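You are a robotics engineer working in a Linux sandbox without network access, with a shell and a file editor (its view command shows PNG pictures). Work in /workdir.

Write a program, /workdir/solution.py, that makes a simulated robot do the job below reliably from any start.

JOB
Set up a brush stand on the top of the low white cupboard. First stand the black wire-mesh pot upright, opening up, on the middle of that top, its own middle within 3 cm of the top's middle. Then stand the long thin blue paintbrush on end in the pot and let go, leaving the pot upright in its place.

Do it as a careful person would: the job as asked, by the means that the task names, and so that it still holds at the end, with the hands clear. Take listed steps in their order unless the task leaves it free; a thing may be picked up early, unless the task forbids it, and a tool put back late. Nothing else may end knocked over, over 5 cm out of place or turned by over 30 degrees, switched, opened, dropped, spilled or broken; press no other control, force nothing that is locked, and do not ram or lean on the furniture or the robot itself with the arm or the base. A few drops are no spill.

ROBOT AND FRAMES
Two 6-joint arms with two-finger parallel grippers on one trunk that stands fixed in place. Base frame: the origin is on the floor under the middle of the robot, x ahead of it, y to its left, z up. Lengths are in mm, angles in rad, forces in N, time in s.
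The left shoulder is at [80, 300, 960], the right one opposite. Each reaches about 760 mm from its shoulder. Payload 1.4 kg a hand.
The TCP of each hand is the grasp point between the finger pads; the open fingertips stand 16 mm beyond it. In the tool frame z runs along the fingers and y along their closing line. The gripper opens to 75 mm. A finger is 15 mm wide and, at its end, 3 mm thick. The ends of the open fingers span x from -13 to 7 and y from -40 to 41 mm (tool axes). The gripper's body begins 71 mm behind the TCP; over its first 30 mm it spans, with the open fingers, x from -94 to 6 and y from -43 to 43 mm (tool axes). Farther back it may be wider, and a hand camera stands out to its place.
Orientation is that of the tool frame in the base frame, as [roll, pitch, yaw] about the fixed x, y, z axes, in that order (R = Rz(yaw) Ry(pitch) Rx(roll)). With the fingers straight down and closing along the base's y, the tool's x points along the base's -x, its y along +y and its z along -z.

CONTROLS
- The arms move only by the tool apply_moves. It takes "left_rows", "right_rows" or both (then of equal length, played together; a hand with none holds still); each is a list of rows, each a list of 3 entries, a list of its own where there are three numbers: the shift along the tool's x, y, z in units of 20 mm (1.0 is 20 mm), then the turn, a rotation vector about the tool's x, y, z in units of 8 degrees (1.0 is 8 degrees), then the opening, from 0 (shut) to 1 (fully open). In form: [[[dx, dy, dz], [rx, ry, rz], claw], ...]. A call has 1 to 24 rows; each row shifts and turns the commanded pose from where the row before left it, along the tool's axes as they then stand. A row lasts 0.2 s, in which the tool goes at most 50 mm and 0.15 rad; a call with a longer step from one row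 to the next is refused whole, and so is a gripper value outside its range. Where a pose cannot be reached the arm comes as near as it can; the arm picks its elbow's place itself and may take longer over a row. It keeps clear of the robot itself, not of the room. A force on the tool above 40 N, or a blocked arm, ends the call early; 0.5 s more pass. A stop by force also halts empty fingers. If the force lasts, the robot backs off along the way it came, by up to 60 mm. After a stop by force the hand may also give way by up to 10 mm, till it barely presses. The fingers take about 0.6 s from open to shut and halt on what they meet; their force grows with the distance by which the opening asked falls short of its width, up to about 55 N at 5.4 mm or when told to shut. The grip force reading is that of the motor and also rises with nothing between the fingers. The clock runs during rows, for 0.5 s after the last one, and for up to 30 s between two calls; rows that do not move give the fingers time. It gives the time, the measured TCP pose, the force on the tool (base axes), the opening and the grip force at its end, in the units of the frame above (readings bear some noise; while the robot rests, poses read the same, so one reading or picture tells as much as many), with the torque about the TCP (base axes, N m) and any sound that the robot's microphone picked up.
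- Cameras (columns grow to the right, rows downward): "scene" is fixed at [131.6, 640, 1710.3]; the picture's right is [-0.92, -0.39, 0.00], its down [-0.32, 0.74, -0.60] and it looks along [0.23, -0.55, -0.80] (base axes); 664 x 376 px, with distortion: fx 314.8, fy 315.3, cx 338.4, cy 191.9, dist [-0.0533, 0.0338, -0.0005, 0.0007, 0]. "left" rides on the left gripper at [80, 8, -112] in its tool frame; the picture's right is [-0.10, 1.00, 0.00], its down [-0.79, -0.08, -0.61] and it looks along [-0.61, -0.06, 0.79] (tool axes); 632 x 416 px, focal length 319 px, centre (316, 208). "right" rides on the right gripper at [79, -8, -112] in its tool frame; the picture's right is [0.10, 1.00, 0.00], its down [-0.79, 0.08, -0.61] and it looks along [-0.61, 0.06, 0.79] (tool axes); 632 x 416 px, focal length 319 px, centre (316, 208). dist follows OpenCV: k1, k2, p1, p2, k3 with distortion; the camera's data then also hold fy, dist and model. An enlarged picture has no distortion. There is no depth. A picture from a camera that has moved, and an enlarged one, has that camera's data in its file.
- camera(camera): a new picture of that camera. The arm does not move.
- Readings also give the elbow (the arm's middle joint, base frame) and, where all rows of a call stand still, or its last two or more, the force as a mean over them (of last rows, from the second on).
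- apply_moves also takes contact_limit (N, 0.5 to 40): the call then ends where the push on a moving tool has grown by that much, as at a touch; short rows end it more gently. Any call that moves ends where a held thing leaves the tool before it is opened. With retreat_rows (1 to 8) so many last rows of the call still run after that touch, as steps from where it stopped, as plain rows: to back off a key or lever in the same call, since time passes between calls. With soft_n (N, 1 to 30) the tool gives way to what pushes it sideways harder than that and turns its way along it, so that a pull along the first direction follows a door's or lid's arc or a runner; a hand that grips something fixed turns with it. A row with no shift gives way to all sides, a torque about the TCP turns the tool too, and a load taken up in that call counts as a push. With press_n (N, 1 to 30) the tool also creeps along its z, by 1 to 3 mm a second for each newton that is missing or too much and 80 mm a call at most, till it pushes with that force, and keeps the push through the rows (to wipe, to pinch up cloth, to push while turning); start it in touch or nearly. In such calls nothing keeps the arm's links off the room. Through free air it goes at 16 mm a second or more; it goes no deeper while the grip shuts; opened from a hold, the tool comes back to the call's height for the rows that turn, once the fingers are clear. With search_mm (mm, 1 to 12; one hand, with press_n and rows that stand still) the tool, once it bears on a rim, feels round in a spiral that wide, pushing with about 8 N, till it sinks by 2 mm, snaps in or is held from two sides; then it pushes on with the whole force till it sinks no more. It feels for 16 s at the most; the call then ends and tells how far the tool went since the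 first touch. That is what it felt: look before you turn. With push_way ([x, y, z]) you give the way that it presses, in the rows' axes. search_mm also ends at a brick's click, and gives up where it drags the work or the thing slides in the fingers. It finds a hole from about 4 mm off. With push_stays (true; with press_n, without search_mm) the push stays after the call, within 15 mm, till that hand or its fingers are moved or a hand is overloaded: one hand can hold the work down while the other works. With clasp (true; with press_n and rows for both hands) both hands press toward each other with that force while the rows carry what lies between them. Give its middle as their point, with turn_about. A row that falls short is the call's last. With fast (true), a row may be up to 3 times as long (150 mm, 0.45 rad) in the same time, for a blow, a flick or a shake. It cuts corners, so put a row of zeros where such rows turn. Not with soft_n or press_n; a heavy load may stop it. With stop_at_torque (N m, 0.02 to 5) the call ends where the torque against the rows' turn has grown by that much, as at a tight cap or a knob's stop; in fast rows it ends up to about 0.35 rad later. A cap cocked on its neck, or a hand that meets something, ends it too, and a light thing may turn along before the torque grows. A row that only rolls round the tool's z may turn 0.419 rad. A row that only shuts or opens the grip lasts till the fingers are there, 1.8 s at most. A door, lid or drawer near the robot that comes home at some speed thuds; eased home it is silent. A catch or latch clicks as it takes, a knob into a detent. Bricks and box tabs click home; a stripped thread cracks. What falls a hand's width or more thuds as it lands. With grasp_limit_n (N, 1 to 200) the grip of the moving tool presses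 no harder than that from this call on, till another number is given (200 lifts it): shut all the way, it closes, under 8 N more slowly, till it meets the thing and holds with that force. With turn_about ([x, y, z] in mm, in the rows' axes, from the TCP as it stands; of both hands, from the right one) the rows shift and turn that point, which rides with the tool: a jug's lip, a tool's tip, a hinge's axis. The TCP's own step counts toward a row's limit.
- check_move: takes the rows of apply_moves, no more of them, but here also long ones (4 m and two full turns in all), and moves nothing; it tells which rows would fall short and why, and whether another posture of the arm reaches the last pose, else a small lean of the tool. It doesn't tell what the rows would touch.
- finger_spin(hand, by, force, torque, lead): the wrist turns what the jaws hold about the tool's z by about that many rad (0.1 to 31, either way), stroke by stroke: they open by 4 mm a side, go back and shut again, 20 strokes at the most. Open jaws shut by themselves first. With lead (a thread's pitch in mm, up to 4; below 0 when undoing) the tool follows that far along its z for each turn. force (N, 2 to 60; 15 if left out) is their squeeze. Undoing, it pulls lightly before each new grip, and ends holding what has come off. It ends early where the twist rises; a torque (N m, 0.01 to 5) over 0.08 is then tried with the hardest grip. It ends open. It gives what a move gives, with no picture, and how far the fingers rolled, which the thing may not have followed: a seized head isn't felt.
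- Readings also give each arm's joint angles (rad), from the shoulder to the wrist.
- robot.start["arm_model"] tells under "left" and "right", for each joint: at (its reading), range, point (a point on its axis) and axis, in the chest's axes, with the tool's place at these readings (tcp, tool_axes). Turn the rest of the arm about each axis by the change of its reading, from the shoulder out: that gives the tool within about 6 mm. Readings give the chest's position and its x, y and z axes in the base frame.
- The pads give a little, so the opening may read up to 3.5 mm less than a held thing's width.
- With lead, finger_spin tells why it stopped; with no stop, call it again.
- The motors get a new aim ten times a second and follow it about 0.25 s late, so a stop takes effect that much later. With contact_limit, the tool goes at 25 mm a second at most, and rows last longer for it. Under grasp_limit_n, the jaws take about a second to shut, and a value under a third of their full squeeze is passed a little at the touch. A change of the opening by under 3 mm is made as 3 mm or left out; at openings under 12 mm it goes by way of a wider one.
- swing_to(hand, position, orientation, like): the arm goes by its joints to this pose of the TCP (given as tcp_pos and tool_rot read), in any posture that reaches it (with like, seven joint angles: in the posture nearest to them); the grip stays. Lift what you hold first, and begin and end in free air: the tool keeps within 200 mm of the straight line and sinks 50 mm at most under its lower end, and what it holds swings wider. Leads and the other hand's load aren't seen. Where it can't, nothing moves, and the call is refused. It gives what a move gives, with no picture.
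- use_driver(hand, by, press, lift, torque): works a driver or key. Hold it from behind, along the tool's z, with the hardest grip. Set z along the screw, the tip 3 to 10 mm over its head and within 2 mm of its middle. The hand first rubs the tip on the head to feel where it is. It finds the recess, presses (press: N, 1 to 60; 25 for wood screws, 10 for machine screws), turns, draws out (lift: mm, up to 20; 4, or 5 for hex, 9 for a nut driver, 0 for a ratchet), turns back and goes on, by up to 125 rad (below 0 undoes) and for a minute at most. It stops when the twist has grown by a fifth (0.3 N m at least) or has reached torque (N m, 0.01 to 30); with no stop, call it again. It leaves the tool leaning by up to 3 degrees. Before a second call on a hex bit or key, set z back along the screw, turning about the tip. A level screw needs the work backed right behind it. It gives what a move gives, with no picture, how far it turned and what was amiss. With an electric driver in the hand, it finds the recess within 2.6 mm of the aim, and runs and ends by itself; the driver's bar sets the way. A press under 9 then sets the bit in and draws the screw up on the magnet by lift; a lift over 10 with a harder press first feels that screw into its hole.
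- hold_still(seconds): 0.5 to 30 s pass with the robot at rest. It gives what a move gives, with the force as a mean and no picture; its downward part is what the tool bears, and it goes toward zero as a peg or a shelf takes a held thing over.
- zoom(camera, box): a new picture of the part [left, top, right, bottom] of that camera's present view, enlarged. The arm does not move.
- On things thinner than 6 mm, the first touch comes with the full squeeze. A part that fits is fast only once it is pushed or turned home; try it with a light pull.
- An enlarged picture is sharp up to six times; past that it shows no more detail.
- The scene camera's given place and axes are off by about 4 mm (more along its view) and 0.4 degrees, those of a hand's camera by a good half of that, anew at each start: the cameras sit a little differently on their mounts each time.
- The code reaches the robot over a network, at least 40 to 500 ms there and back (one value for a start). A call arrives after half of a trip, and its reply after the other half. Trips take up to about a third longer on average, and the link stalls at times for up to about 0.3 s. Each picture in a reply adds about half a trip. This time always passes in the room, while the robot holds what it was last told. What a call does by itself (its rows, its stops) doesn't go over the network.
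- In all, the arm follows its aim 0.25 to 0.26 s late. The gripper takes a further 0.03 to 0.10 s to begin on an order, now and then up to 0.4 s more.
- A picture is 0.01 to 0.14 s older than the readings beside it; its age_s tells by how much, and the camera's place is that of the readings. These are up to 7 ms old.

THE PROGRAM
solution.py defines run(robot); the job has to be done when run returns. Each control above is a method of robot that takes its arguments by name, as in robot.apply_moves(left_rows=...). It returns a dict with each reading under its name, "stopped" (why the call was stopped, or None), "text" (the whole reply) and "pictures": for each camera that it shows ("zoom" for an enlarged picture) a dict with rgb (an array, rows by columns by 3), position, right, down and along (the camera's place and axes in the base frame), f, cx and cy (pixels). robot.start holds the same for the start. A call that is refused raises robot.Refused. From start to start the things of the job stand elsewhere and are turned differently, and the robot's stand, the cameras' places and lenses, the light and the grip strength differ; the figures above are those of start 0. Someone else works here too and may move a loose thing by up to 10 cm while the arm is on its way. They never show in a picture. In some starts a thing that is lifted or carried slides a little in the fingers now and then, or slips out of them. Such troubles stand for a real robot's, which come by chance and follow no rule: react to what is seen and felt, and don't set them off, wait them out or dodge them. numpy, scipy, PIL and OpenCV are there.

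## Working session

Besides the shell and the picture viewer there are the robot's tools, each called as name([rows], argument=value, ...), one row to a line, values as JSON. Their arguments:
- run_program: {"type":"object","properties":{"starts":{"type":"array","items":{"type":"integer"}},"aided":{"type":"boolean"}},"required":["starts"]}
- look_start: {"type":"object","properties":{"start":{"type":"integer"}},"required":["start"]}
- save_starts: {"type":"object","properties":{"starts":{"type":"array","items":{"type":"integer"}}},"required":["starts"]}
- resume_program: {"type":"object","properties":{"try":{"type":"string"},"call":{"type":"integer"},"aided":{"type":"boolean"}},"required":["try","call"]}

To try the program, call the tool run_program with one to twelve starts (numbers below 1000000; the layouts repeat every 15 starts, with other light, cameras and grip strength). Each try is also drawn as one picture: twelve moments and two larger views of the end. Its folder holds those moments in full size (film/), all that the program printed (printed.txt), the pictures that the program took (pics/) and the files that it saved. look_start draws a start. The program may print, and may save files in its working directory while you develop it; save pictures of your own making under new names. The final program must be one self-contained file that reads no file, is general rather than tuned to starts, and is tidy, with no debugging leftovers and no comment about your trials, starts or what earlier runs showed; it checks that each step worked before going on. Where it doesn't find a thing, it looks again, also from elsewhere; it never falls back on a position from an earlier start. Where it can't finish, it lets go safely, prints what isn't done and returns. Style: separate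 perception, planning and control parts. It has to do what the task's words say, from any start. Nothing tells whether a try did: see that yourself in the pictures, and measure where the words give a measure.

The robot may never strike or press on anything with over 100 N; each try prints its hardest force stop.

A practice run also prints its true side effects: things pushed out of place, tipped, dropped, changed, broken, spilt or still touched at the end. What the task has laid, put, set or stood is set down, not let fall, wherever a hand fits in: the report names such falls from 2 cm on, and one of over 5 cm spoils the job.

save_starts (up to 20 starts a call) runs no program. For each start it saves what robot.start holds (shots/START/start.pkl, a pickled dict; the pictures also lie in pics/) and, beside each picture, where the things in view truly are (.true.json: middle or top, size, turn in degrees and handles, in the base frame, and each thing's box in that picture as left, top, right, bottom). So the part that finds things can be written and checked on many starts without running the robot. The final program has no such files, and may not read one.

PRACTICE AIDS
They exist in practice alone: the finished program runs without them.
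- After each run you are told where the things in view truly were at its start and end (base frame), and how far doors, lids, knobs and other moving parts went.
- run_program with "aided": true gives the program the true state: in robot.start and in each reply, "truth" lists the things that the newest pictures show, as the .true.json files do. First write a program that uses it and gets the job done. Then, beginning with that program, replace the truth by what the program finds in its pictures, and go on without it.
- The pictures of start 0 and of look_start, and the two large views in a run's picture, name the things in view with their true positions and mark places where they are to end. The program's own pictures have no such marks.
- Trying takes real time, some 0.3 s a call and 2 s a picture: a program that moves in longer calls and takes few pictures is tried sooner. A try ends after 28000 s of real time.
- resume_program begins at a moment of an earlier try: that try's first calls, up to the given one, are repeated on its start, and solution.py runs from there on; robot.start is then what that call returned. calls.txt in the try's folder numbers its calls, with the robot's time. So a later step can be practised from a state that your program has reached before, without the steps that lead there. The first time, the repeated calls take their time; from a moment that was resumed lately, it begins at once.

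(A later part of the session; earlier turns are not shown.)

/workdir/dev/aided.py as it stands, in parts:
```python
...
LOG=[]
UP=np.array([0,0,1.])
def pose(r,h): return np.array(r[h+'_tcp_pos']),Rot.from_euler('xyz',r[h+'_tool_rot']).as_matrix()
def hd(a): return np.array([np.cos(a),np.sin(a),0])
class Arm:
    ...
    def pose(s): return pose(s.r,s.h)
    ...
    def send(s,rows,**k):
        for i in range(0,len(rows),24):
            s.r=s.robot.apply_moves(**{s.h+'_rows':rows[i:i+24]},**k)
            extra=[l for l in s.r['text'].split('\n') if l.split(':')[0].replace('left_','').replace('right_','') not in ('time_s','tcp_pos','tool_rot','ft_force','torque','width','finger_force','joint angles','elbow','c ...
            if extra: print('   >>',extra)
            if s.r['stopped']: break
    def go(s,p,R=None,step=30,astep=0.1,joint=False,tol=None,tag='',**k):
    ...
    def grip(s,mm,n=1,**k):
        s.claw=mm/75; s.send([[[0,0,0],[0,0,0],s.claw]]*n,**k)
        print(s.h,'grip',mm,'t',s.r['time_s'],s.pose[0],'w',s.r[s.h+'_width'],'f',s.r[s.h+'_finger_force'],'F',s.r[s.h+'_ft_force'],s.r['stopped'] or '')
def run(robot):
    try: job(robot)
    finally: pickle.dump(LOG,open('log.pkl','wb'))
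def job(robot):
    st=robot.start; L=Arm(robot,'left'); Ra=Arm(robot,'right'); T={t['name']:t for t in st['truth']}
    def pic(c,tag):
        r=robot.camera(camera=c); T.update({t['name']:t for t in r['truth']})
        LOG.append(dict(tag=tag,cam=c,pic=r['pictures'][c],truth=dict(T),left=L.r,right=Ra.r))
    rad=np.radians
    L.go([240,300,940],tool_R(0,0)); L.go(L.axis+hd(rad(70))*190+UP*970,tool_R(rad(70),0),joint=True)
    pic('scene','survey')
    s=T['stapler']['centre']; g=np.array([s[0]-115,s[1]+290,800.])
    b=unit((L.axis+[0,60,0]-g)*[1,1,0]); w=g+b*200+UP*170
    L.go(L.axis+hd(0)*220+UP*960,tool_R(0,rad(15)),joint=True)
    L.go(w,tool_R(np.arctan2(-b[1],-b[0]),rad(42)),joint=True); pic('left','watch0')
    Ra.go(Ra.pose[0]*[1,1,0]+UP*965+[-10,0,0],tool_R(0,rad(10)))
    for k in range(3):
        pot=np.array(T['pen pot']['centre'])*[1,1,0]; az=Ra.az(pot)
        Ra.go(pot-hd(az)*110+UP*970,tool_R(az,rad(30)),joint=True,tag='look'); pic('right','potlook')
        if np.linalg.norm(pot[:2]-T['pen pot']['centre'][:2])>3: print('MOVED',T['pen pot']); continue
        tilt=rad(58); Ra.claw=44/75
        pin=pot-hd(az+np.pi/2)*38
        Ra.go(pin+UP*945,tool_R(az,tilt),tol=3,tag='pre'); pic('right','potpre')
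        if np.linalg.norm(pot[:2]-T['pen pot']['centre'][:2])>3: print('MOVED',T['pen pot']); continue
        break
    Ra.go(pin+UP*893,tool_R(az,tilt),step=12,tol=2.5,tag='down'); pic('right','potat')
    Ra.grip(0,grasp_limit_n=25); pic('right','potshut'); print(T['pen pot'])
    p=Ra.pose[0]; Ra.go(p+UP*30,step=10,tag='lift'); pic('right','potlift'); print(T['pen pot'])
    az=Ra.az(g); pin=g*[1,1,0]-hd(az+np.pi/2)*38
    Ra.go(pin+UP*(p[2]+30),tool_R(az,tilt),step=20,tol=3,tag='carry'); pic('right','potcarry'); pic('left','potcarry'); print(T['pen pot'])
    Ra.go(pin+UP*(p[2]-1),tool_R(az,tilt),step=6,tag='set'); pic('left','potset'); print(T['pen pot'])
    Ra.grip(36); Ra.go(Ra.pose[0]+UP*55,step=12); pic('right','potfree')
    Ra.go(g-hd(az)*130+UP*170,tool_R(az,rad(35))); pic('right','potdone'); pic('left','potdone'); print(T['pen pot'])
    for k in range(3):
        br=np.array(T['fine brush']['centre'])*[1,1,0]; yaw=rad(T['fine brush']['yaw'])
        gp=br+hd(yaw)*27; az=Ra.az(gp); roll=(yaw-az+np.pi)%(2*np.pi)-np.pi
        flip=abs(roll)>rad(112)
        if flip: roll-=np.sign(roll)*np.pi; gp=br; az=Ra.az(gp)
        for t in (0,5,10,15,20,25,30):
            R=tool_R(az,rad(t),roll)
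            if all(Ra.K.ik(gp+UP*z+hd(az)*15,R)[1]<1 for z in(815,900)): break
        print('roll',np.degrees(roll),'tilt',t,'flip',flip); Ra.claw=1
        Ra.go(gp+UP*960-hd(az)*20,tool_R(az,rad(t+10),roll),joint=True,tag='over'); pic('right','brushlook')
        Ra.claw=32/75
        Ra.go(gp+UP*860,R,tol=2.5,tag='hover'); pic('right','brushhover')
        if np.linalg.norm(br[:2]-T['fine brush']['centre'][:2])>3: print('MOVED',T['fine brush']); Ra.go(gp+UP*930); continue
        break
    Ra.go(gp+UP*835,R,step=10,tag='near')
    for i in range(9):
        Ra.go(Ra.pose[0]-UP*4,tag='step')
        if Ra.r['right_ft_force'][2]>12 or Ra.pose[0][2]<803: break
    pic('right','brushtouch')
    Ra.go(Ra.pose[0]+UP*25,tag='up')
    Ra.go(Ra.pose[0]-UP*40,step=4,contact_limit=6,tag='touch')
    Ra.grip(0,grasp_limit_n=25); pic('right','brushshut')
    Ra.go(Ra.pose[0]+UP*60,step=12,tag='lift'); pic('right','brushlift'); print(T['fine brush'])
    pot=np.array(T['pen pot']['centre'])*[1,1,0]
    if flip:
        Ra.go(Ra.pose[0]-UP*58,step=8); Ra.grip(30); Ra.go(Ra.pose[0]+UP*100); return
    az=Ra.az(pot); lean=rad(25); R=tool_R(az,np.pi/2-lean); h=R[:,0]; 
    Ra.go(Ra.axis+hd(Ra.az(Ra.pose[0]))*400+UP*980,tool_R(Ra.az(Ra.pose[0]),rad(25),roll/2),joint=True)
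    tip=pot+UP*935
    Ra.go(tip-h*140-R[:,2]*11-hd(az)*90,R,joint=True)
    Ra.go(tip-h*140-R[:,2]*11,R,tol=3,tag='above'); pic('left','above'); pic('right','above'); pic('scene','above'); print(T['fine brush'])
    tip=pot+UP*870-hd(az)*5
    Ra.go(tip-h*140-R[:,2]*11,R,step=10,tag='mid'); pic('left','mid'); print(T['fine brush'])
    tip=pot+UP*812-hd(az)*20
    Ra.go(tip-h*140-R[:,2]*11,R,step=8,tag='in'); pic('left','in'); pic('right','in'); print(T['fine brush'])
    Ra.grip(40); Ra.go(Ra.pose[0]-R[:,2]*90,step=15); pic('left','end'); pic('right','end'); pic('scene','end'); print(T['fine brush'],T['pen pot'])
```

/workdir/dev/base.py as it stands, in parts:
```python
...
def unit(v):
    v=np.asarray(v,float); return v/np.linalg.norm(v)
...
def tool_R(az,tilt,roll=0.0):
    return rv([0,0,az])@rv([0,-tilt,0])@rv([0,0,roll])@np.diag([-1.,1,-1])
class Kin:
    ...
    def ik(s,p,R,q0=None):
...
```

View /tmp/a.png

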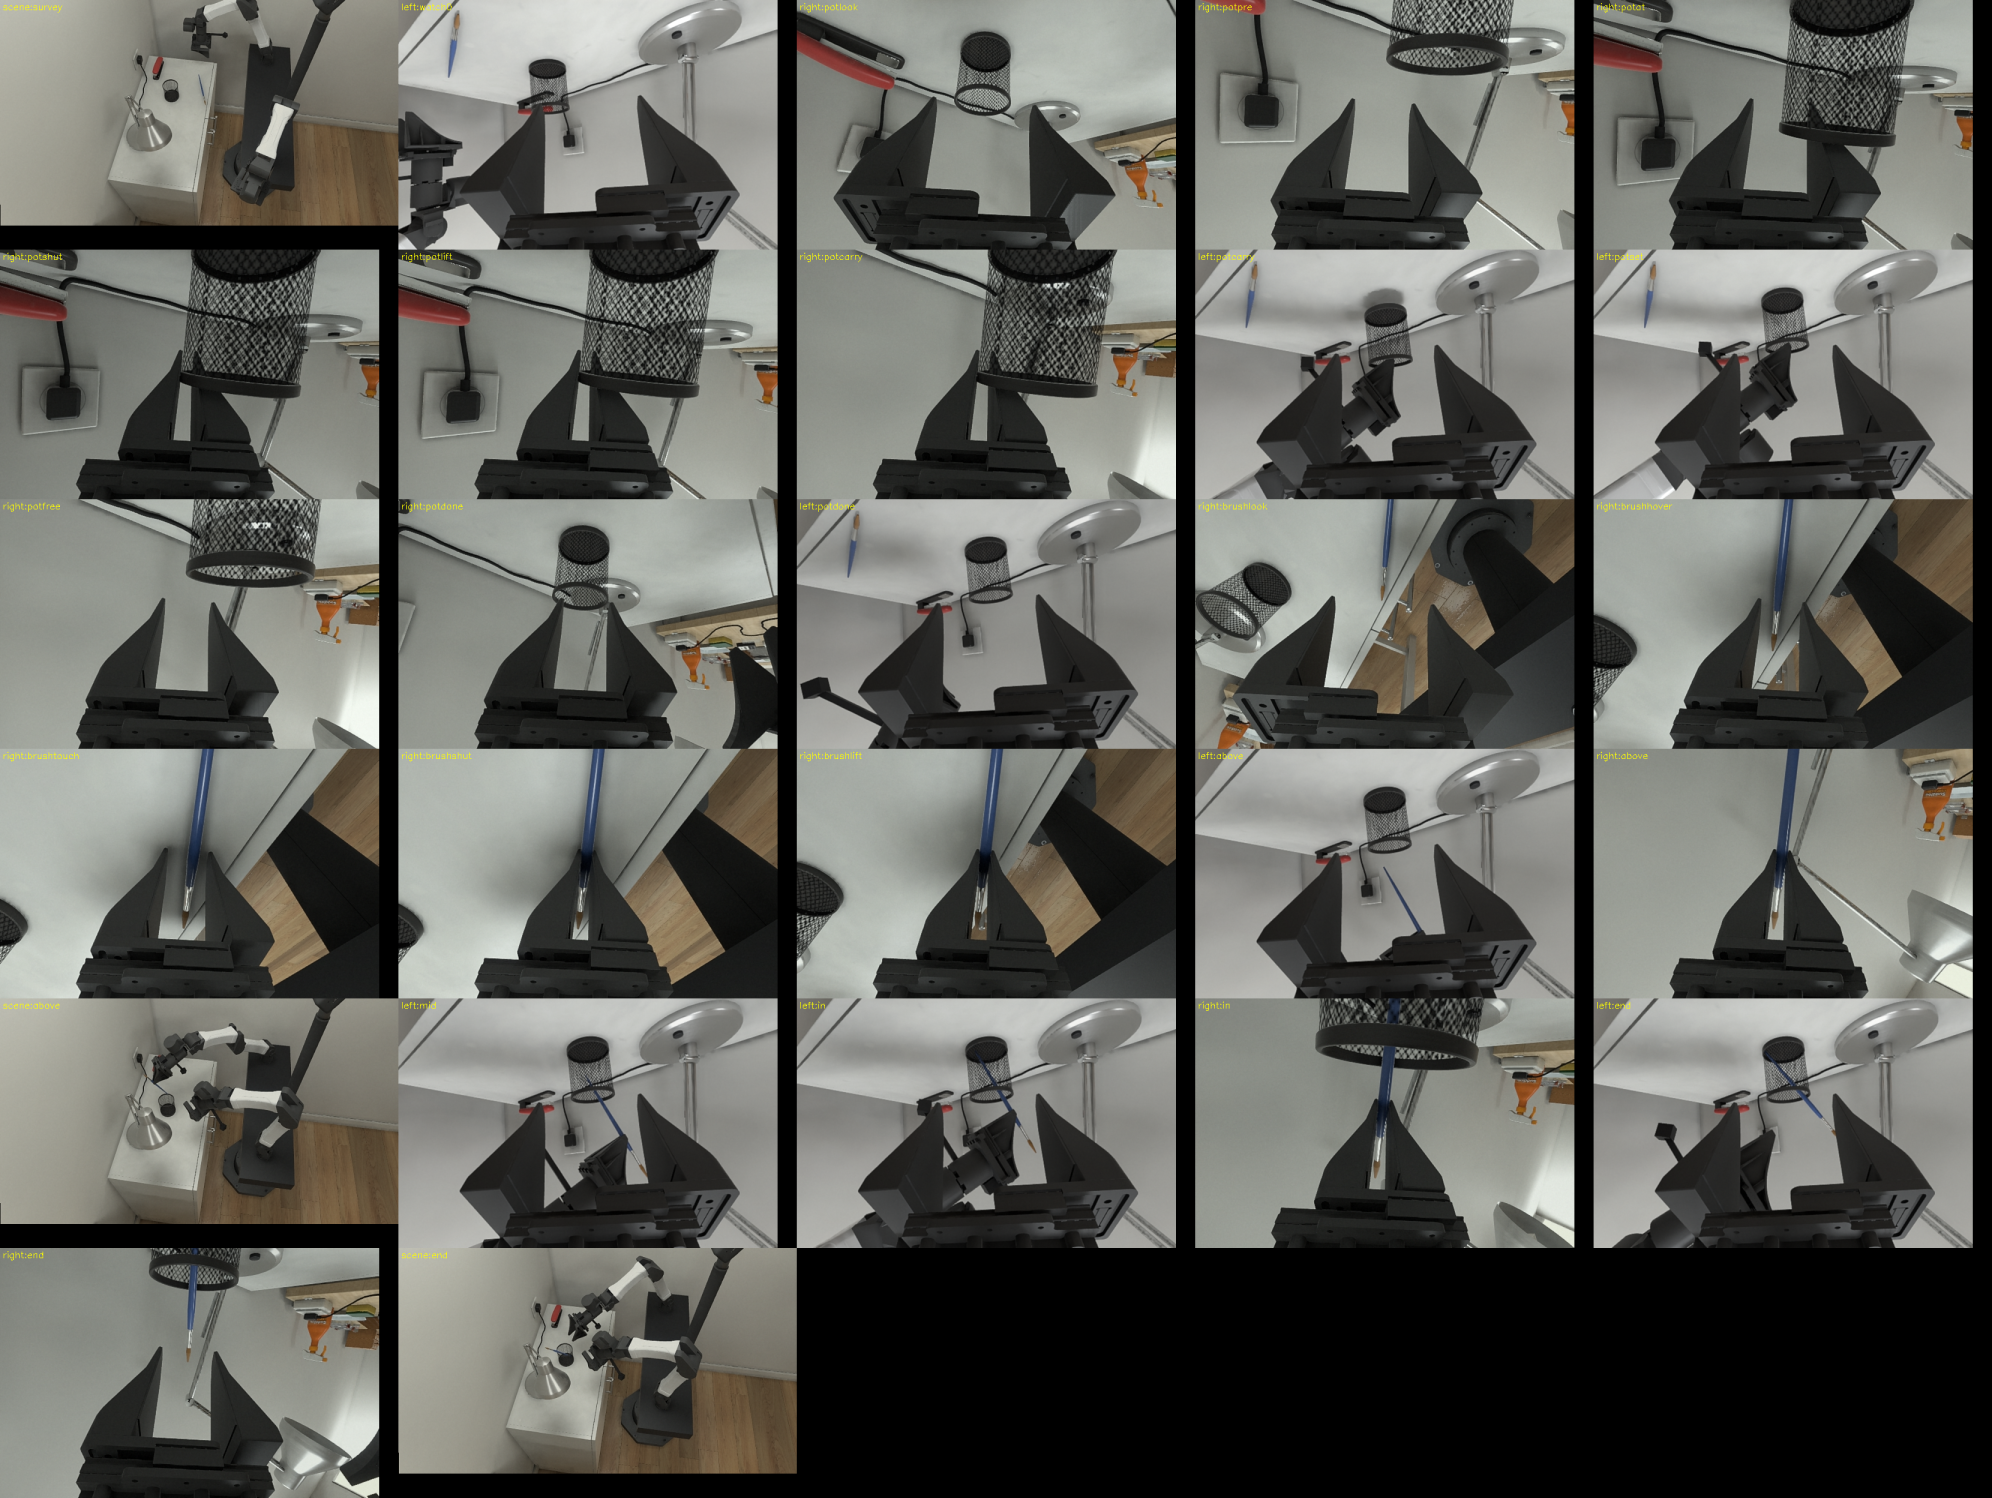

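```bash
cd /workdir; python3 - <<'E'
s=open('dev/aided.py').read()
s=s.replace("LOG=[]\n","LOG=[];CALLS=[]\n")
s=s.replace("            extra=[","            CALLS.append((s.h,rows[i:i+24],k,{a:b for a,b in s.r.items() if a not in('truth','pictures')}))\n            extra=[")
s=s.replace("and 'joints allow' not in l]","and 'joints allow' not in l and 'mean force' not in l]")
s=s.replace("finally: pickle.dump(LOG,open('log.pkl','wb'))","finally: pickle.dump(LOG,open('log.pkl','wb')); pickle.dump(({a:b for a,b in robot.start.items() if a!='pictures'},CALLS),open('calls.pkl','wb'))")
a=s.index("def job(robot):")
s=s[:a]+'''def job(robot):
    st=robot.start; L=Arm(robot,'left'); Ra=Arm(robot,'right'); T={t['name']:t for t in st['truth']}
    def pic(c,tag):
        r=robot.camera(camera=c); T.update({t['name']:t for t in r['truth']})
        LOG.append(dict(tag=tag,cam=c,pic=r['pictures'][c],truth=dict(T),left=L.r,right=Ra.r))
    def zoom(P,mm,tag):
        cam=st['pictures']['scene']; d=np.array(P)-cam['position']; z=d@cam['along']
        c=np.array([d@cam['right'],d@cam['down']])/z*cam['f']+[cam['cx'],cam['cy']]; h=mm*cam['f']/z
        r=robot.zoom(camera='scene',box=[int(max(0,c[0]-h*1.76)),int(max(0,c[1]-h)),int(min(664,c[0]+h*1.76)),int(min(376,c[1]+h))])
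        LOG.append(dict(tag=tag,cam='zoom',pic=r['pictures']['zoom'],truth=dict(T),left=L.r,right=Ra.r))
    rad=np.radians
    L.go([240,300,940],tool_R(0,0)); L.go(L.axis+hd(rad(70))*190+UP*970,tool_R(rad(70),0),joint=True)
    pic('scene','survey')
    s=T['stapler']['centre']; g=np.array([s[0]-115,s[1]+290,800.])
    zoom(g+[-20,-180,0],270,'half'); zoom(T['fine brush']['centre'],140,'brush')
    Ra.go(Ra.pose[0]*[1,1,0]+UP*965+[-10,0,0],tool_R(0,rad(10)))
    for k in range(3):
        pot=np.array(T['pen pot']['centre'])*[1,1,0]; az=Ra.az(pot)
        Ra.claw=1
        Ra.go(pot-hd(az)*110+UP*970,tool_R(az,rad(30)),joint=True,tag='look'); pic('right','potlook')
        if np.linalg.norm(pot[:2]-T['pen pot']['centre'][:2])>3: print('MOVED',T['pen pot']); continue
        tilt=rad(58); Ra.claw=44/75
        pin=pot-hd(az+np.pi/2)*36
        Ra.go(pin+UP*940,tool_R(az,tilt),tol=3,tag='pre'); pic('right','potpre')
        if np.linalg.norm(pot[:2]-T['pen pot']['centre'][:2])>3: print('MOVED',T['pen pot']); continue
        break
    Ra.go(pin+UP*893,tool_R(az,tilt),step=12,tol=2.5,tag='down')
    Ra.grip(0,grasp_limit_n=25); pic('right','potshut'); print(T['pen pot'])
    p=Ra.pose[0]; Ra.go(p+UP*30,step=10,tag='lift',tol=6); pic('right','potlift'); print(T['pen pot'])
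    az=Ra.az(g); pin=g*[1,1,0]-hd(az+np.pi/2)*35
    Ra.go(pin+UP*(p[2]+30),tool_R(az,tilt),step=20,tol=3,tag='carry'); pic('right','potcarry'); print(T['pen pot'])
    Ra.go(pin+UP*(p[2]-1),tool_R(az,tilt),step=6,tag='set',tol=5)
    Ra.grip(36); Ra.go(Ra.pose[0]+UP*65,step=12)
    Ra.claw=1;Ra.go(g-hd(az)*130+UP*170,tool_R(az,rad(35))); pic('right','potdone'); print(T['pen pot'],g)
    for attempt in range(3):
      for k in range(3):
        br=np.array(T['fine brush']['centre'])*[1,1,0]; yaw=rad(T['fine brush']['yaw'])
        gp=br+hd(yaw)*27; az=Ra.az(gp); roll=(yaw-az+np.pi)%(2*np.pi)-np.pi
        flip=abs(roll)>rad(112)
        if flip: roll-=np.sign(roll)*np.pi; gp=br; az=Ra.az(gp)
        for t in (0,5,10,15,20,25,30):
            R=tool_R(az,rad(t),roll)
            if all(Ra.K.ik(gp+UP*z+hd(az)*10,R)[1]<1 for z in(815,870)): break
        print('roll',np.degrees(roll),'tilt',t,'flip',flip); Ra.claw=1
        lp=gp-hd(az+roll)*80+UP*950
        for t2 in (0,5,10,15,20,25,30,35,40):
            R2=tool_R(Ra.az(lp),rad(t2),np.clip(roll+az-Ra.az(lp),-1.95,1.95))
            if Ra.K.ik(lp+hd(az)*10,R2)[1]<1: break
        Ra.go(lp,R2,joint=True,tag='over'); pic('right','brushlook')
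        if np.linalg.norm(br[:2]-T['fine brush']['centre'][:2])>3: print('MOVED',T['fine brush']); continue
        Ra.claw=32/75
        Ra.go(gp+UP*860,R,tol=2.5,tag='hover',joint=True); pic('right','brushhover')
        if np.linalg.norm(br[:2]-T['fine brush']['centre'][:2])>3: print('MOVED',T['fine brush']); Ra.go(gp+UP*930); continue
        break
      Ra.go(gp+UP*828,R,step=10,tag='near')
      for i in range(9):
        z=Ra.pose[0][2]; Ra.go(Ra.pose[0]-UP*7,tag='step')
        if z-Ra.pose[0][2]<1.5: break
      Ra.grip(0,grasp_limit_n=25); pic('right','brushshut'); p=Ra.pose[0]
      Ra.go(Ra.pose[0]+UP*60,step=12,tag='lift'); pic('right','brushlift'); print(T['fine brush'])
      if not flip: break
      R=tool_R(Ra.az(p),0,np.sign(roll)*rad(105))
      Ra.go(Ra.pose[0],R,joint=True); Ra.go(p,R,step=8,tol=3); print(T['fine brush']); Ra.grip(30); Ra.go(Ra.pose[0]+UP*100); pic('right','laid'); print(T['fine brush'])
    pot=np.array(T['pen pot']['centre'])*[1,1,0]
    b=unit((L.axis+[0,60,0]-g)*[1,1,0]); w=g+b*190+UP*170
    az=Ra.az(pot)
    Ra.go(Ra.axis+hd(Ra.az(Ra.pose[0]))*400+UP*980,tool_R(Ra.az(Ra.pose[0]),rad(25),roll/2),joint=True)
    L.go(L.axis+hd(0)*220+UP*960,tool_R(0,rad(15)),joint=True)
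    L.go(w,tool_R(np.arctan2(-b[1],-b[0]),rad(42)),joint=True); pic('left','watch0')
    al=rad(t)*np.cos(roll)
    def at(tip,lean):
        R=tool_R(az,np.pi/2-rad(lean)+al); h=tool_R(az,np.pi/2-rad(lean))[:,0]
        return tip-h*140-R[:,2]*11,R
    Ra.go(*at(pot+UP*935-hd(az)*90,10),joint=True)
    Ra.go(*at(pot+UP*925,10),tol=3,tag='above'); pic('left','above'); pic('right','above'); print(T['fine brush'])
    Ra.go(*at(pot+UP*865-hd(az)*5,15),step=10,tag='mid'); pic('left','mid'); print(T['fine brush'])
    Ra.go(*at(pot+UP*812-hd(az)*15,22),step=8,tag='in'); pic('left','in'); pic('right','in'); print(T['fine brush'])
    Ra.grip(40); Ra.go(Ra.pose[0]-Ra.pose[1][:,2]*90,step=15); pic('left','end')
    Ra.claw=1;Ra.go(g-hd(az)*130+UP*170,tool_R(az,rad(35))); pic('right','end'); print(T['fine brush'],T['pen pot'])
'''
open('dev/aided.py','w').write(s)
E
cat dev/base.py dev/aided.py > solution.py
```

```text
(no output)
```

run_program(starts=[0,2,6,7,8], aided=true)

```text
start 0: the program ran to its end; ended at 69 s after 58 calls; force stops 0; side effects: none; picture: runs/005_start0/film.png
truly, at the start (base frame, mm): pen pot middle [548.0, -107.0, 849.0], turned -81.0 degrees; craft cupboard top top [515.0, 100.0, 800.0], turned -90.0 degrees; fine brush middle [488.0, -37.0, 805.0], turned 1.0 degrees; desk lamp middle [540.0, 329.0, 1028.0], turned -140.0 degrees; desk lamp switch middle [551.0, 244.0, 822.0], slid to -0.0 (shut 0.0, open 2.0); stapler arm middle [630.0, -191.0, 841.0], turned to -0.0 degrees (shut 0.0, open 9.0); stapler middle [630.0, -190.0, 816.0], turned -90.0 degrees; desk lamp plug middle [708.0, -120.0, 950.0], turned -90.0 degrees; desk lamp cord middle [680.0, -10.0, 821.0]
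truly, at the end (base frame, mm): pen pot middle [514.0, 98.0, 849.0], turned -62.0 degrees; craft cupboard top top [515.0, 100.0, 800.0], turned -90.0 degrees; fine brush middle [537.0, 116.0, 897.0], turned 46.0 degrees; desk lamp middle [540.0, 329.0, 1028.0], turned -140.0 degrees; desk lamp switch middle [551.0, 244.0, 822.0], slid to -0.0 (shut 0.0, open 2.0); desk lamp cord middle [680.0, -10.0, 821.0]; desk lamp plug middle [708.0, -120.0, 950.0], turned -90.0 degrees; stapler arm middle [630.0, -191.0, 841.0], turned to -0.0 degrees (shut 0.0, open 9.0); stapler middle [630.0, -190.0, 816.0], turned -90.0 degrees
truly, parts that move: desk lamp switch slides from 0 (shut) to 2 (open) mm: -0 at the start, -0 to -0 on the way, -0 at the end; stapler arm turns from 0 (shut) to 9 (open) degrees: -0 at the start, -0 to -0 on the way, -0 at the end; right craft cupboard door turns from 0 (shut) to 108 (open) degrees: 0 at the start, 0 to 0 on the way, 0 at the end
err [1.4 1.4 5.7] [ 0.1 -0.3  0.1] F [-0.7, -0.6, 1.4] w 31.9 
right step t 37.5 to [516.4 -35.1 826.7] err [2.1 0.8 3.5] [ 0.3 -0.5 -0. ] F [5.5, 2.2, 1.5] w 31.9 
right step t 38.3 to [518.5 -34.3 823.2] err [-1.9 -0.6 -1.5] [-0.1  0.3  0. ] F [0.5, 1.5, 1.8] w 31.9 
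right step t 39.1 to [516.6 -34.9 814.7] err [ 0.6 -0.1  5.9] [ 0.  -0.1 -0.1] F [4.2, 2.0, 4.2] w 31.9 
right grip 0 t 41.1 [518.2 -36.4 819.5] w 7.9 f 31.6 F [-6.0, -2.4, 1.8] 
right lift t 42.8 to [518.2 -36.4 879.5] err [ 0.6  0.1 -5.4] [-0.1  0.2  0.1] F [-12.5, -7.2, -2.8] w 7.9 
{'name': 'fine brush', 'centre': [489.0, -39.0, 860.0], 'size': [225.0, 9.0, 10.0], 'yaw': 3.0, 'tilt': 2, 'foot_top_z': [854.0, 865.0]}
right  t 45.7 to [ 406.9 -100.6  980. ] err [ 0.1  0.5 -7. ] [-0.4  1.4 -0.7] F [8.4, 4.7, 2.5] w 7.9 
left  t 49.1 to [280.1 300.1 960. ] err [1.5 2.9 2.5] [-0.2 -0.1  0.6] F [1.3, 1.5, 0.9] w 75.0 
left  t 51.5 to [350.1 194.3 970. ] err [-0.1  0.4  0.2] [0.4 0.1 0.3] F [3.5, 0.6, 2.9] w 75.0 
right  t 55.8 to [ 456.3   47.5 1072.3] err [-1.2 -1.3 -0.4] [-0.1 -0.   0.2] F [5.0, 4.8, -0.5] w 7.9 
right above t 57.2 to [ 524.   106.8 1062.3] err [-5.1 -2.6 10.6] [ 0.9 -1.2  0.5] F [-5.3, -5.5, -0.1] w 7.9 
right  fix t 58.0 to [ 524.   106.8 1062.3] err [-0.3  1.7 -1. ] [-0.  -0.  -0.1] F [-4.4, -4.5, -0.1] w 7.9 
{'name': 'fine brush', 'centre': [532.0, 111.0, 1023.0], 'size': [225.0, 9.0, 10.0], 'yaw': 49.0, 'tilt': 79, 'foot_top_z': [912.0, 1135.0]}
right mid t 60.3 to [ 529.2  111.3 1000.6] err [1.1 1.3 3.6] [ 0.  0. -0.] F [-1.2, -1.5, 2.1] w 7.9 
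{'name': 'fine brush', 'centre': [535.0, 114.0, 966.0], 'size': [225.0, 9.0, 10.0], 'yaw': 47.0, 'tilt': 74, 'foot_top_z': [856.0, 1075.0]}
right in t 62.6 to [534.  115.5 943.5] err [-1.7  0.3  4.1] [ 0.4 -0.7  0.1] F [-2.4, -3.3, 2.4] w 7.9 
{'name': 'fine brush', 'centre': [535.0, 113.0, 909.0], 'size': [225.0, 9.0, 10.0], 'yaw': 46.0, 'tilt': 67, 'foot_top_z': [804.0, 1015.0]}
right grip 40 t 64.2 [532.4 115.8 948.3] w 40.0 f 0.0 F [0.3, -0.3, 0.0] 
right  t 66.0 to [465.5  57.  961. ] err [  2.1   0.9 -15.7] [-1.5  1.6  0. ] F [5.7, 4.3, -0.8] w 40.0 
right  t 68.4 to [417.2  14.3 970. ] err [-0.9 -0.9  7.6] [ 0.9 -0.9 -0. ] F [-6.7, -5.0, -3.3] w 75.0 
{'name': 'fine brush', 'centre': [537.0, 116.0, 897.0], 'size': [225.0, 9.0, 10.0], 'yaw': 46.0, 'tilt': 55, 'foot_top_z': [803.0, 992.0]} {'name': 'pen pot', 'centre': [514.0, 98.0, 849.0], 'size': [80.0, 80.0, 98.0], 'yaw': -62.0, 'tilt': 0, 'foot_top_z': [800.0, 898.0]}

start 2: the program ran to its end; ended at 115 s after 88 calls; force stops 0; side effects: none; picture: runs/005_start2/film.png
truly, at the start (base frame, mm): pen pot middle [504.0, -170.0, 849.0], turned 142.0 degrees; craft cupboard top top [565.0, 100.0, 800.0], turned -90.0 degrees; fine brush middle [486.0, -30.0, 805.0], turned 179.0 degrees; desk lamp switch middle [601.0, 244.0, 822.0], slid to -0.0 (shut 0.0, open 2.0); desk lamp middle [590.0, 329.0, 1028.0], turned -140.0 degrees; stapler arm middle [680.0, -191.0, 841.0], turned to -0.0 degrees (shut 0.0, open 9.0); stapler middle [680.0, -190.0, 816.0], turned -90.0 degrees; desk lamp plug middle [758.0, -120.0, 950.0], turned -90.0 degrees; left craft cupboard door middle [354.0, 299.0, 441.0], turned to 0.0 degrees (shut 0.0, open 108.0); desk lamp cord middle [730.0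, -10.0, 821.0]
truly, at the end (base frame, mm): pen pot middle [556.0, 111.0, 849.0], turned 172.0 degrees; craft cupboard top top [565.0, 100.0, 800.0], turned -90.0 degrees; fine brush middle [583.0, 127.0, 897.0], turned 37.0 degrees; desk lamp middle [590.0, 329.0, 1028.0], turned -140.0 degrees; desk lamp switch middle [601.0, 244.0, 822.0], slid to -0.0 (shut 0.0, open 2.0); desk lamp cord middle [730.0, -10.0, 821.0]; desk lamp plug middle [758.0, -120.0, 950.0], turned -90.0 degrees; stapler arm middle [680.0, -191.0, 841.0], turned to -0.0 degrees (shut 0.0, open 9.0); stapler middle [680.0, -190.0, 816.0], turned -90.0 degrees
truly, parts that move: desk lamp switch slides from 0 (shut) to 2 (open) mm: -0 at the start, -0 to -0 on the way, -0 at the end; stapler arm turns from 0 (shut) to 9 (open) degrees: -0 at the start, -0 to -0 on the way, -0 at the end; left craft cupboard door turns from 0 (shut) to 108 (open) degrees: 0 at the start, 0 to 0 on the way, 0 at the end; right craft cupboard door turns from 0 (shut) to 108 (open) degrees: 0 at the start, 0 to 0 on the way, 0 at the end
0.4  0.7  0.1] F [-10.3, -6.6, 0.3] w 31.6 
right step t 82.4 to [519.6 -40.2 818.3] err [1.4 1.4 4. ] [ 0.4 -0.5  0.1] F [0.0, 0.8, 1.2] w 31.6 
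right step t 83.3 to [521.  -38.8 815.3] err [ 0.2 -0.3  3.4] [-0.1 -0.  -0.1] F [-0.7, -0.1, 3.3] w 31.6 
right step t 84.2 to [521.2 -39.1 811.7] err [-0.2 -0.1  6.9] [0. 0. 0.] F [3.2, 1.6, 6.6] w 31.6 
right grip 0 t 86.3 [520.4 -38.9 816.4] w 7.8 f 32.7 F [-5.8, -2.4, 3.8] 
right lift t 88.2 to [520.4 -38.9 876.4] err [ -0.3  -0.8 -25.9] [-0.8  1.3  0.1] F [4.4, 3.3, -0.3] w 7.8 
{'name': 'fine brush', 'centre': [519.0, -68.0, 838.0], 'size': [225.0, 9.0, 10.0], 'yaw': 100.0, 'tilt': 57, 'foot_top_z': [831.0, 844.0]}
right  t 91.4 to [ 408.1 -103.1  980. ] err [-1.2  0.3  5.4] [ 0.6 -0.3  0.9] F [4.5, 3.6, 2.9] w 7.8 
left  t 94.9 to [279.9 300.  960. ] err [1.9 0.9 2.1] [-0.2  0.3  0.2] F [3.6, 1.3, 2.1] w 74.9 
left  t 97.2 to [396.1 187.  970. ] err [-1.2  1.7  4.7] [ 0.1 -0.4  0.8] F [-3.0, 2.2, -0.2] w 74.9 
right  t 100.9 to [ 497.    62.1 1074.2] err [ 3.6 -5.6  7.1] [-0.2 -0.7 -1.1] F [-0.7, -1.0, 0.7] w 7.8 
right above t 102.4 to [ 566.3  119.5 1064.2] err [-3.8  0.1 -3.5] [-0.1  0.2  0.1] F [-8.5, -6.5, -1.6] w 7.8 
right  fix t 103.3 to [ 566.3  119.5 1064.2] err [-0.7  1.5  1.5] [ 0.1 -0.1  0.1] F [-5.7, -5.0, -0.9] w 7.8 
{'name': 'fine brush', 'centre': [554.0, 129.0, 1043.0], 'size': [225.0, 9.0, 10.0], 'yaw': 41.0, 'tilt': 87, 'foot_top_z': [931.0, 1155.0]}
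right mid t 105.9 to [ 571.8  124.1 1002.5] err [-0.5  1.8  2. ] [0.  0.  0.1] F [-1.3, -1.0, 1.7] w 7.8 
{'name': 'fine brush', 'centre': [558.0, 133.0, 980.0], 'size': [225.0, 9.0, 10.0], 'yaw': 40.0, 'tilt': 85, 'foot_top_z': [869.0, 1092.0]}
right in t 108.4 to [576.8 128.2 945.3] err [-1.1  1.4 -1.9] [ 0.  -0.1  0.2] F [-5.7, -5.2, -0.9] w 7.8 
{'name': 'fine brush', 'centre': [560.0, 134.0, 918.0], 'size': [225.0, 9.0, 10.0], 'yaw': 40.0, 'tilt': 83, 'foot_top_z': [810.0, 1026.0]}
right grip 40 t 109.9 [576.8 128.2 943.3] w 39.8 f 0.0 F [-5.1, -4.0, 0.2] 
right  t 112.1 to [511.1  73.8 972. ] err [  1.6   0.9 -10.3] [-0.7  1.   0.2] F [7.1, 5.5, 0.1] w 39.8 
right  t 114.4 to [464.9  17.1 970. ] err [-1.2 -1.4  7.5] [ 0.8 -1.1 -0.3] F [-5.5, -3.3, -3.7] w 74.9 
{'name': 'fine brush', 'centre': [583.0, 127.0, 897.0], 'size': [225.0, 9.0, 10.0], 'yaw': 37.0, 'tilt': 110, 'foot_top_z': [800.0, 994.0]} {'name': 'pen pot', 'centre': [556.0, 111.0, 849.0], 'size': [80.0, 80.0, 98.0], 'yaw': 172.0, 'tilt': 0, 'foot_top_z': [800.0, 898.0]}

start 6: the program ran to its end; ended at 91 s after 59 calls; force stops 0; side effects: none; picture: runs/005_start6/film.png
truly, at the start (base frame, mm): pen pot middle [459.0, -239.0, 849.0], turned 40.0 degrees; craft cupboard top top [465.0, 100.0, 800.0], turned -90.0 degrees; fine brush middle [289.0, -124.0, 805.0], turned -77.0 degrees; desk lamp middle [490.0, 329.0, 1028.0], turned -140.0 degrees; desk lamp switch middle [501.0, 244.0, 822.0], slid to -0.0 (shut 0.0, open 2.0); stapler arm middle [580.0, -191.0, 841.0], turned to -0.0 degrees (shut 0.0, open 9.0); stapler middle [580.0, -190.0, 816.0], turned -90.0 degrees; desk lamp cord middle [630.0, -10.0, 821.0]; desk lamp plug middle [658.0, -120.0, 950.0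], turned -90.0 degrees
truly, at the end (base frame, mm): pen pot middle [476.0, 95.0, 849.0], turned 60.0 degrees; craft cupboard top top [465.0, 100.0, 800.0], turned -90.0 degrees; fine brush middle [502.0, 111.0, 897.0], turned 45.0 degrees; desk lamp middle [491.0, 331.0, 1028.0], turned -141.0 degrees; desk lamp switch middle [500.0, 245.0, 822.0], slid to -0.0 (shut 0.0, open 2.0); desk lamp cord middle [629.0, -11.0, 821.0]; desk lamp plug middle [658.0, -120.0, 950.0], turned -90.0 degrees; stapler arm middle [580.0, -191.0, 841.0], turned to -0.0 degrees (shut 0.0, open 9.0); stapler middle [580.0, -190.0, 816.0], turned -90.0 degrees
truly, parts that move: desk lamp switch slides from 0 (shut) to 2 (open) mm: -0 at the start, -0 to -0 on the way, -0 at the end; stapler arm turns from 0 (shut) to 9 (open) degrees: -0 at the start, -0 to -0 on the way, -0 at the end; right craft cupboard door turns from 0 (shut) to 108 (open) degrees: 0 at the start, 0 to 0 on the way, 0 at the end
1.3  3.1 -0.1] F [-0.9, 1.2, -4.0] w 7.8 
{'name': 'fine brush', 'centre': [286.0, -126.0, 851.0], 'size': [225.0, 9.0, 10.0], 'yaw': -75.0, 'tilt': 9, 'foot_top_z': [845.0, 857.0]}
right  t 62.9 to [396.9 -83.8 980. ] err [-1.3 -2.3  5.4] [ 0.2 -0.4 -0.4] F [-4.7, -1.4, -2.3] w 7.8 
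   >> ['the left forearm leant on something, up to 18 N', 'stops so far: 1', 'stopped in row 12 (left hand): the arm was blocked; the commanded pose is now the measured one']
left  t 66.1 to [280.2 300.2 960. ] err [-18.   74.9  10.5] [-0.4  2.3 19.8] F [-0.7, -1.0, -1.1] w 75.0 stopped in row 12 (left hand): the arm was blocked; the commanded pose is now the measured one
   >> ['stops so far: 1']
left  t 69.4 to [305.2 202.7 970. ] err [-0.4  1.6 -0.2] [-0.   0.5  0.8] F [4.1, 0.8, 3.2] w 75.0 
   >> ['stops so far: 1']
right  t 74.1 to [ 420.6   43.2 1074.8] err [ 2.3 -0.6 -4. ] [-0.3  0.9 -0.3] F [4.5, 4.8, 0.4] w 7.8 
   >> ['stops so far: 1']
right above t 75.5 to [ 485.8  105.3 1064.8] err [-4.7 -0.8  8.2] [ 1.  -0.7  0.3] F [-6.4, -6.2, -2.5] w 7.8 
   >> ['stops so far: 1']
right  fix t 76.6 to [ 485.8  105.3 1064.8] err [ 0.1 -0.4 -1.6] [-0.4 -0.1 -0.1] F [-3.9, -3.0, -3.3] w 7.8 
{'name': 'fine brush', 'centre': [495.0, 103.0, 1011.0], 'size': [225.0, 9.0, 10.0], 'yaw': 52.0, 'tilt': 73, 'foot_top_z': [902.0, 1121.0]}
   >> ['stops so far: 1']
right mid t 80.1 to [ 490.9  110.2 1003.1] err [0.6 2.  6.2] [ 0.1 -0.5  0. ] F [2.1, 0.2, 0.3] w 7.8 
{'name': 'fine brush', 'centre': [499.0, 107.0, 958.0], 'size': [225.0, 9.0, 10.0], 'yaw': 50.0, 'tilt': 69, 'foot_top_z': [851.0, 1065.0]}
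   >> ['stops so far: 1']
right in t 83.1 to [495.7 114.8 945.9] err [-0.2  0.3  8.1] [ 1.  -1.3  0. ] F [-3.5, -4.0, 3.1] w 7.8 
{'name': 'fine brush', 'centre': [498.0, 107.0, 905.0], 'size': [225.0, 9.0, 10.0], 'yaw': 48.0, 'tilt': 61, 'foot_top_z': [804.0, 1006.0]}
   >> ['stops so far: 1']
right grip 40 t 85.6 [495.2 114.4 949.4] w 39.8 f 0.1 F [-3.6, -3.0, 0.7] 
   >> ['stops so far: 1']
right  t 87.6 to [434.5  56.3 981.7] err [  3.6   1.7 -11.1] [-1.3  1.3 -0.2] F [4.0, 5.4, -0.5] w 39.8 
   >> ['stops so far: 1']
right  t 90.3 to [370.8  10.4 970. ] err [-1.6 -2.5  4.5] [ 0.9 -0.5  0.2] F [1.7, 0.4, 1.1] w 75.0 
{'name': 'fine brush', 'centre': [502.0, 111.0, 897.0], 'size': [225.0, 9.0, 10.0], 'yaw': 45.0, 'tilt': 54, 'foot_top_z': [803.0, 992.0]} {'name': 'pen pot', 'centre': [476.0, 95.0, 849.0], 'size': [80.0, 80.0, 98.0], 'yaw': 60.0, 'tilt': 0, 'foot_top_z': [800.0, 898.0]}

start 7: the program ran to its end; ended at 92 s after 80 calls; force stops 0; side effects: none; picture: runs/005_start7/film.png
truly, at the start (base frame, mm): pen pot middle [546.0, -169.0, 849.0], turned 103.0 degrees; craft cupboard top top [515.0, 100.0, 800.0], turned -90.0 degrees; fine brush middle [416.0, -100.0, 805.0], turned -119.0 degrees; desk lamp middle [540.0, 329.0, 1028.0], turned -140.0 degrees; desk lamp switch middle [551.0, 244.0, 822.0], slid to -0.0 (shut 0.0, open 2.0); stapler arm middle [630.0, -191.0, 841.0], turned to -0.0 degrees (shut 0.0, open 9.0); stapler middle [630.0, -190.0, 816.0], turned -90.0 degrees; desk lamp plug middle [708.0, -120.0, 950.0], turned -90.0 degrees; desk lamp cord middle [680.0, -10.0, 821.0]
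truly, at the end (base frame, mm): pen pot middle [513.0, 104.0, 849.0], turned 129.0 degrees; craft cupboard top top [515.0, 100.0, 800.0], turned -90.0 degrees; fine brush middle [538.0, 121.0, 897.0], turned 34.0 degrees; desk lamp middle [540.0, 329.0, 1028.0], turned -140.0 degrees; desk lamp switch middle [551.0, 244.0, 822.0], slid to -0.0 (shut 0.0, open 2.0); desk lamp cord middle [680.0, -10.0, 821.0]; desk lamp plug middle [708.0, -120.0, 950.0], turned -90.0 degrees; stapler arm middle [630.0, -191.0, 841.0], turned to -0.0 degrees (shut 0.0, open 9.0); stapler middle [630.0, -190.0, 816.0], turned -90.0 degrees
truly, parts that move: desk lamp switch slides from 0 (shut) to 2 (open) mm: -0 at the start, -0 to -0 on the way, -0 at the end; stapler arm turns from 0 (shut) to 9 (open) degrees: -0 at the start, -0 to -0 on the way, -0 at the end; right craft cupboard door turns from 0 (shut) to 108 (open) degrees: 0 at the start, 0 to 0 on the way, 0 at the end
.2 -0. ] F [0.0, 0.8, 2.6] w 32.0 
right step t 63.9 to [ 430.1 -126.1  820. ] err [-1.1 -0.6 -0.3] [-0.1  0.1  0. ] F [0.2, 0.2, 1.6] w 32.0 
right step t 64.7 to [ 429.  -126.7  812.7] err [0.7 0.4 3.7] [ 0.1 -0.1 -0. ] F [-1.7, 0.3, 4.3] w 31.9 
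right step t 65.5 to [ 429.7 -126.3  809.4] err [0.  0.2 6.5] [ 0.1 -0.1 -0. ] F [0.2, 0.6, 6.8] w 31.9 
right grip 0 t 67.2 [ 431.3 -124.8  815.7] w 8.3 f 30.3 F [2.6, 1.2, 6.6] 
right lift t 68.9 to [ 431.3 -124.8  875.7] err [ -5.   -3.  -23.8] [-1.2  2.2  0. ] F [-0.1, 0.4, -1.7] w 8.3 
{'name': 'fine brush', 'centre': [410.0, -105.0, 840.0], 'size': [225.0, 9.0, 10.0], 'yaw': -54.0, 'tilt': 3, 'foot_top_z': [834.0, 846.0]}
right  t 71.5 to [ 422.2 -129.7  980. ] err [ 0.7 -0.3  5.4] [-0.5 -0.6 -0.6] F [5.4, -0.2, 3.2] w 8.3 
left  t 74.9 to [280.3 299.9 960. ] err [ 1.4 -0.7  3.8] [-0.6  0.3  0.6] F [1.6, -0.9, 0.1] w 75.0 
left  t 77.3 to [350.  194.3 970. ] err [-1.8  1.2 -0.5] [ 0.6 -0.   0.3] F [4.0, 0.8, 0.7] w 75.0 
right  t 80.8 to [ 455.9   52.1 1074.8] err [-1.6  0.7 -2.2] [-0.1  0.5  0.3] F [5.7, 4.1, 1.0] w 8.3 
right above t 82.2 to [ 523.1  112.  1064.8] err [-4.2 -1.3 10.7] [ 0.7 -0.8  0.6] F [-6.7, -6.2, -3.1] w 8.3 
right  fix t 83.0 to [ 523.1  112.  1064.8] err [-0.2  0.2 -2.8] [-0.2  0.1  0. ] F [-6.0, -6.5, -1.5] w 8.3 
{'name': 'fine brush', 'centre': [523.0, 115.0, 1021.0], 'size': [225.0, 9.0, 10.0], 'yaw': 21.0, 'tilt': 78, 'foot_top_z': [910.0, 1132.0]}
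right mid t 85.0 to [ 528.4  116.7 1003.1] err [1.4 1.1 4.6] [ 0.1 -0.4 -0.2] F [-1.5, -1.1, 1.2] w 8.3 
{'name': 'fine brush', 'centre': [528.0, 118.0, 967.0], 'size': [225.0, 9.0, 10.0], 'yaw': 26.0, 'tilt': 74, 'foot_top_z': [857.0, 1076.0]}
right in t 87.3 to [533.3 121.1 945.9] err [ 0.7 -0.3  3.9] [ 0.4 -0.5 -0.1] F [-4.7, -2.3, 1.6] w 8.3 
{'name': 'fine brush', 'centre': [529.0, 119.0, 909.0], 'size': [225.0, 9.0, 10.0], 'yaw': 31.0, 'tilt': 67, 'foot_top_z': [804.0, 1014.0]}
right grip 40 t 88.5 [534.  120.9 949.7] w 40.3 f 0.1 F [-3.5, -2.4, -0.1] 
right  t 90.3 to [471.2  65.3 982.4] err [  1.6   2.1 -12.9] [-1.2  1.3 -0.1] F [4.3, 3.8, -0.4] w 40.3 
right  t 92.2 to [417.9  13.5 970. ] err [-2.7 -0.2  7.9] [ 1.  -0.9  0.1] F [-0.2, -0.8, -0.3] w 75.0 
{'name': 'fine brush', 'centre': [538.0, 121.0, 897.0], 'size': [225.0, 9.0, 10.0], 'yaw': 34.0, 'tilt': 59, 'foot_top_z': [803.0, 991.0]} {'name': 'pen pot', 'centre': [513.0, 104.0, 849.0], 'size': [80.0, 80.0, 98.0], 'yaw': 129.0, 'tilt': 0, 'foot_top_z': [800.0, 898.0]}

start 8: the program ran to its end; ended at 73 s after 61 calls; force stops 0; side effects: none; picture: runs/005_start8/film.png
truly, at the start (base frame, mm): pen pot middle [583.0, -121.0, 849.0], turned -129.0 degrees; fine brush middle [476.0, -158.0, 805.0], turned 90.0 degrees; desk lamp switch middle [601.0, 294.0, 822.0], slid to -0.0 (shut 0.0, open 2.0); desk lamp middle [590.0, 379.0, 1028.0], turned -140.0 degrees; stapler middle [680.0, -140.0, 816.0], turned -90.0 degrees; stapler arm middle [680.0, -141.0, 841.0], turned to -0.0 degrees (shut 0.0, open 9.0); desk lamp plug middle [758.0, -70.0, 950.0], turned -90.0 degrees; desk lamp cord middle [730.0, 40.0, 821.0]
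truly, at the end (base frame, mm): pen pot middle [562.0, 154.0, 849.0], turned -109.0 degrees; craft cupboard top top [565.0, 150.0, 800.0], turned -90.0 degrees; fine brush middle [584.0, 173.0, 896.0], turned 41.0 degrees; desk lamp middle [590.0, 379.0, 1028.0], turned -140.0 degrees; desk lamp switch middle [601.0, 294.0, 822.0], slid to -0.0 (shut 0.0, open 2.0); desk lamp cord middle [730.0, 40.0, 821.0]; desk lamp plug middle [758.0, -70.0, 950.0], turned -90.0 degrees; stapler arm middle [680.0, -141.0, 841.0], turned to -0.0 degrees (shut 0.0, open 9.0); stapler middle [680.0, -140.0, 816.0], turned -90.0 degrees
truly, parts that move: desk lamp switch slides from 0 (shut) to 2 (open) mm: -0 at the start, -0 to -0 on the way, -0 at the end; stapler arm turns from 0 (shut) to 9 (open) degrees: -0 at the start, -0 to -0 on the way, -0 at the end; right craft cupboard door turns from 0 (shut) to 108 (open) degrees: 0 at the start, 0 to 0 on the way, 0 at the end
.4 -0.2 -0.3] [0. 0. 0.] F [1.4, 0.8, 0.0] w 31.9 
right step t 42.4 to [ 478.3 -129.4  810. ] err [0.5 0.3 5.5] [ 0.  -0.1 -0. ] F [2.1, 0.0, 3.6] w 32.0 
right step t 43.2 to [ 478.8 -129.1  808.5] err [0.  0.  6.7] [0. 0. 0.] F [2.5, 1.6, 6.0] w 32.0 
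right grip 0 t 45.3 [ 470.4 -130.6  814.5] w 8.0 f 43.5 F [-2.5, -0.5, 6.0] 
right lift t 47.1 to [ 470.4 -130.6  874.5] err [  1.6   0.5 -25.9] [-0.1  0.1  0.1] F [1.2, 1.5, -1.4] w 8.0 
{'name': 'fine brush', 'centre': [470.0, -158.0, 838.0], 'size': [225.0, 9.0, 10.0], 'yaw': 89.0, 'tilt': 18, 'foot_top_z': [831.0, 844.0]}
right  t 49.7 to [ 429.7 -147.5  980. ] err [0.9 1.7 4.4] [0.2 0.1 1.1] F [4.8, 2.0, 1.1] w 8.0 
left  t 53.1 to [279.9 300.  960. ] err [-0.4  2.1  2.8] [-0.6  0.3 -0.1] F [3.0, 1.4, 1.6] w 75.0 
left  t 55.4 to [389.6 222.9 970. ] err [0.5 1.5 3.8] [ 0.1 -0.5  0.7] F [-0.2, -0.2, 3.0] w 75.0 
right  t 58.8 to [ 505.2  102.7 1074.8] err [ 1.  -7.5  5.3] [-0.5 -0.6 -0.9] F [-4.5, -4.3, -2.5] w 8.0 
right above t 60.2 to [ 572.   163.  1064.8] err [2.  0.7 5.5] [ 0.7 -0.9 -0.5] F [-1.0, -2.0, 0.1] w 8.1 
right  fix t 61.1 to [ 572.   163.  1064.8] err [0.1 2.  3.5] [ 0.6 -0.5  0.5] F [-1.7, -1.6, -0.7] w 8.1 
right  fix t 61.9 to [ 572.   163.  1064.8] err [ 0.  -0.8 -1.6] [-0.4  0.6  0.3] F [-0.7, 1.1, -0.5] w 8.1 
{'name': 'fine brush', 'centre': [570.0, 169.0, 1034.0], 'size': [225.0, 9.0, 10.0], 'yaw': 38.0, 'tilt': 81, 'foot_top_z': [922.0, 1146.0]}
right mid t 64.5 to [ 577.3  167.8 1003.1] err [-1.6  0.7  0.4] [ 0.1  0.1 -0.1] F [2.8, 1.9, 0.5] w 8.1 
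{'name': 'fine brush', 'centre': [574.0, 172.0, 974.0], 'size': [225.0, 9.0, 10.0], 'yaw': 39.0, 'tilt': 77, 'foot_top_z': [863.0, 1085.0]}
right in t 67.0 to [582.2 172.3 945.9] err [ 0.4  0.6 -1. ] [-0.   0.1 -0.4] F [-3.9, -3.1, -0.2] w 8.1 
{'name': 'fine brush', 'centre': [577.0, 175.0, 915.0], 'size': [225.0, 9.0, 10.0], 'yaw': 40.0, 'tilt': 70, 'foot_top_z': [808.0, 1022.0]}
right grip 40 t 69.2 [582.5 173.  945.3] w 40.1 f 0.1 F [-0.3, -0.4, -0.4] 
right  t 71.0 to [520.5 117.3 979.2] err [  1.2   0.4 -13.6] [-1.   1.1  0.1] F [7.2, 6.3, 0.1] w 40.1 
right  t 73.0 to [468.6  62.8 970. ] err [-3.4  0.4  8.7] [ 0.9 -1.2 -0. ] F [-7.6, -5.4, -4.7] w 75.0 
{'name': 'fine brush', 'centre': [584.0, 173.0, 896.0], 'size': [225.0, 9.0, 10.0], 'yaw': 41.0, 'tilt': 54, 'foot_top_z': [803.0, 989.0]} {'name': 'pen pot', 'centre': [562.0, 154.0, 849.0], 'size': [80.0, 80.0, 98.0], 'yaw': -109.0, 'tilt': 0, 'foot_top_z': [800.0, 898.0]}
```

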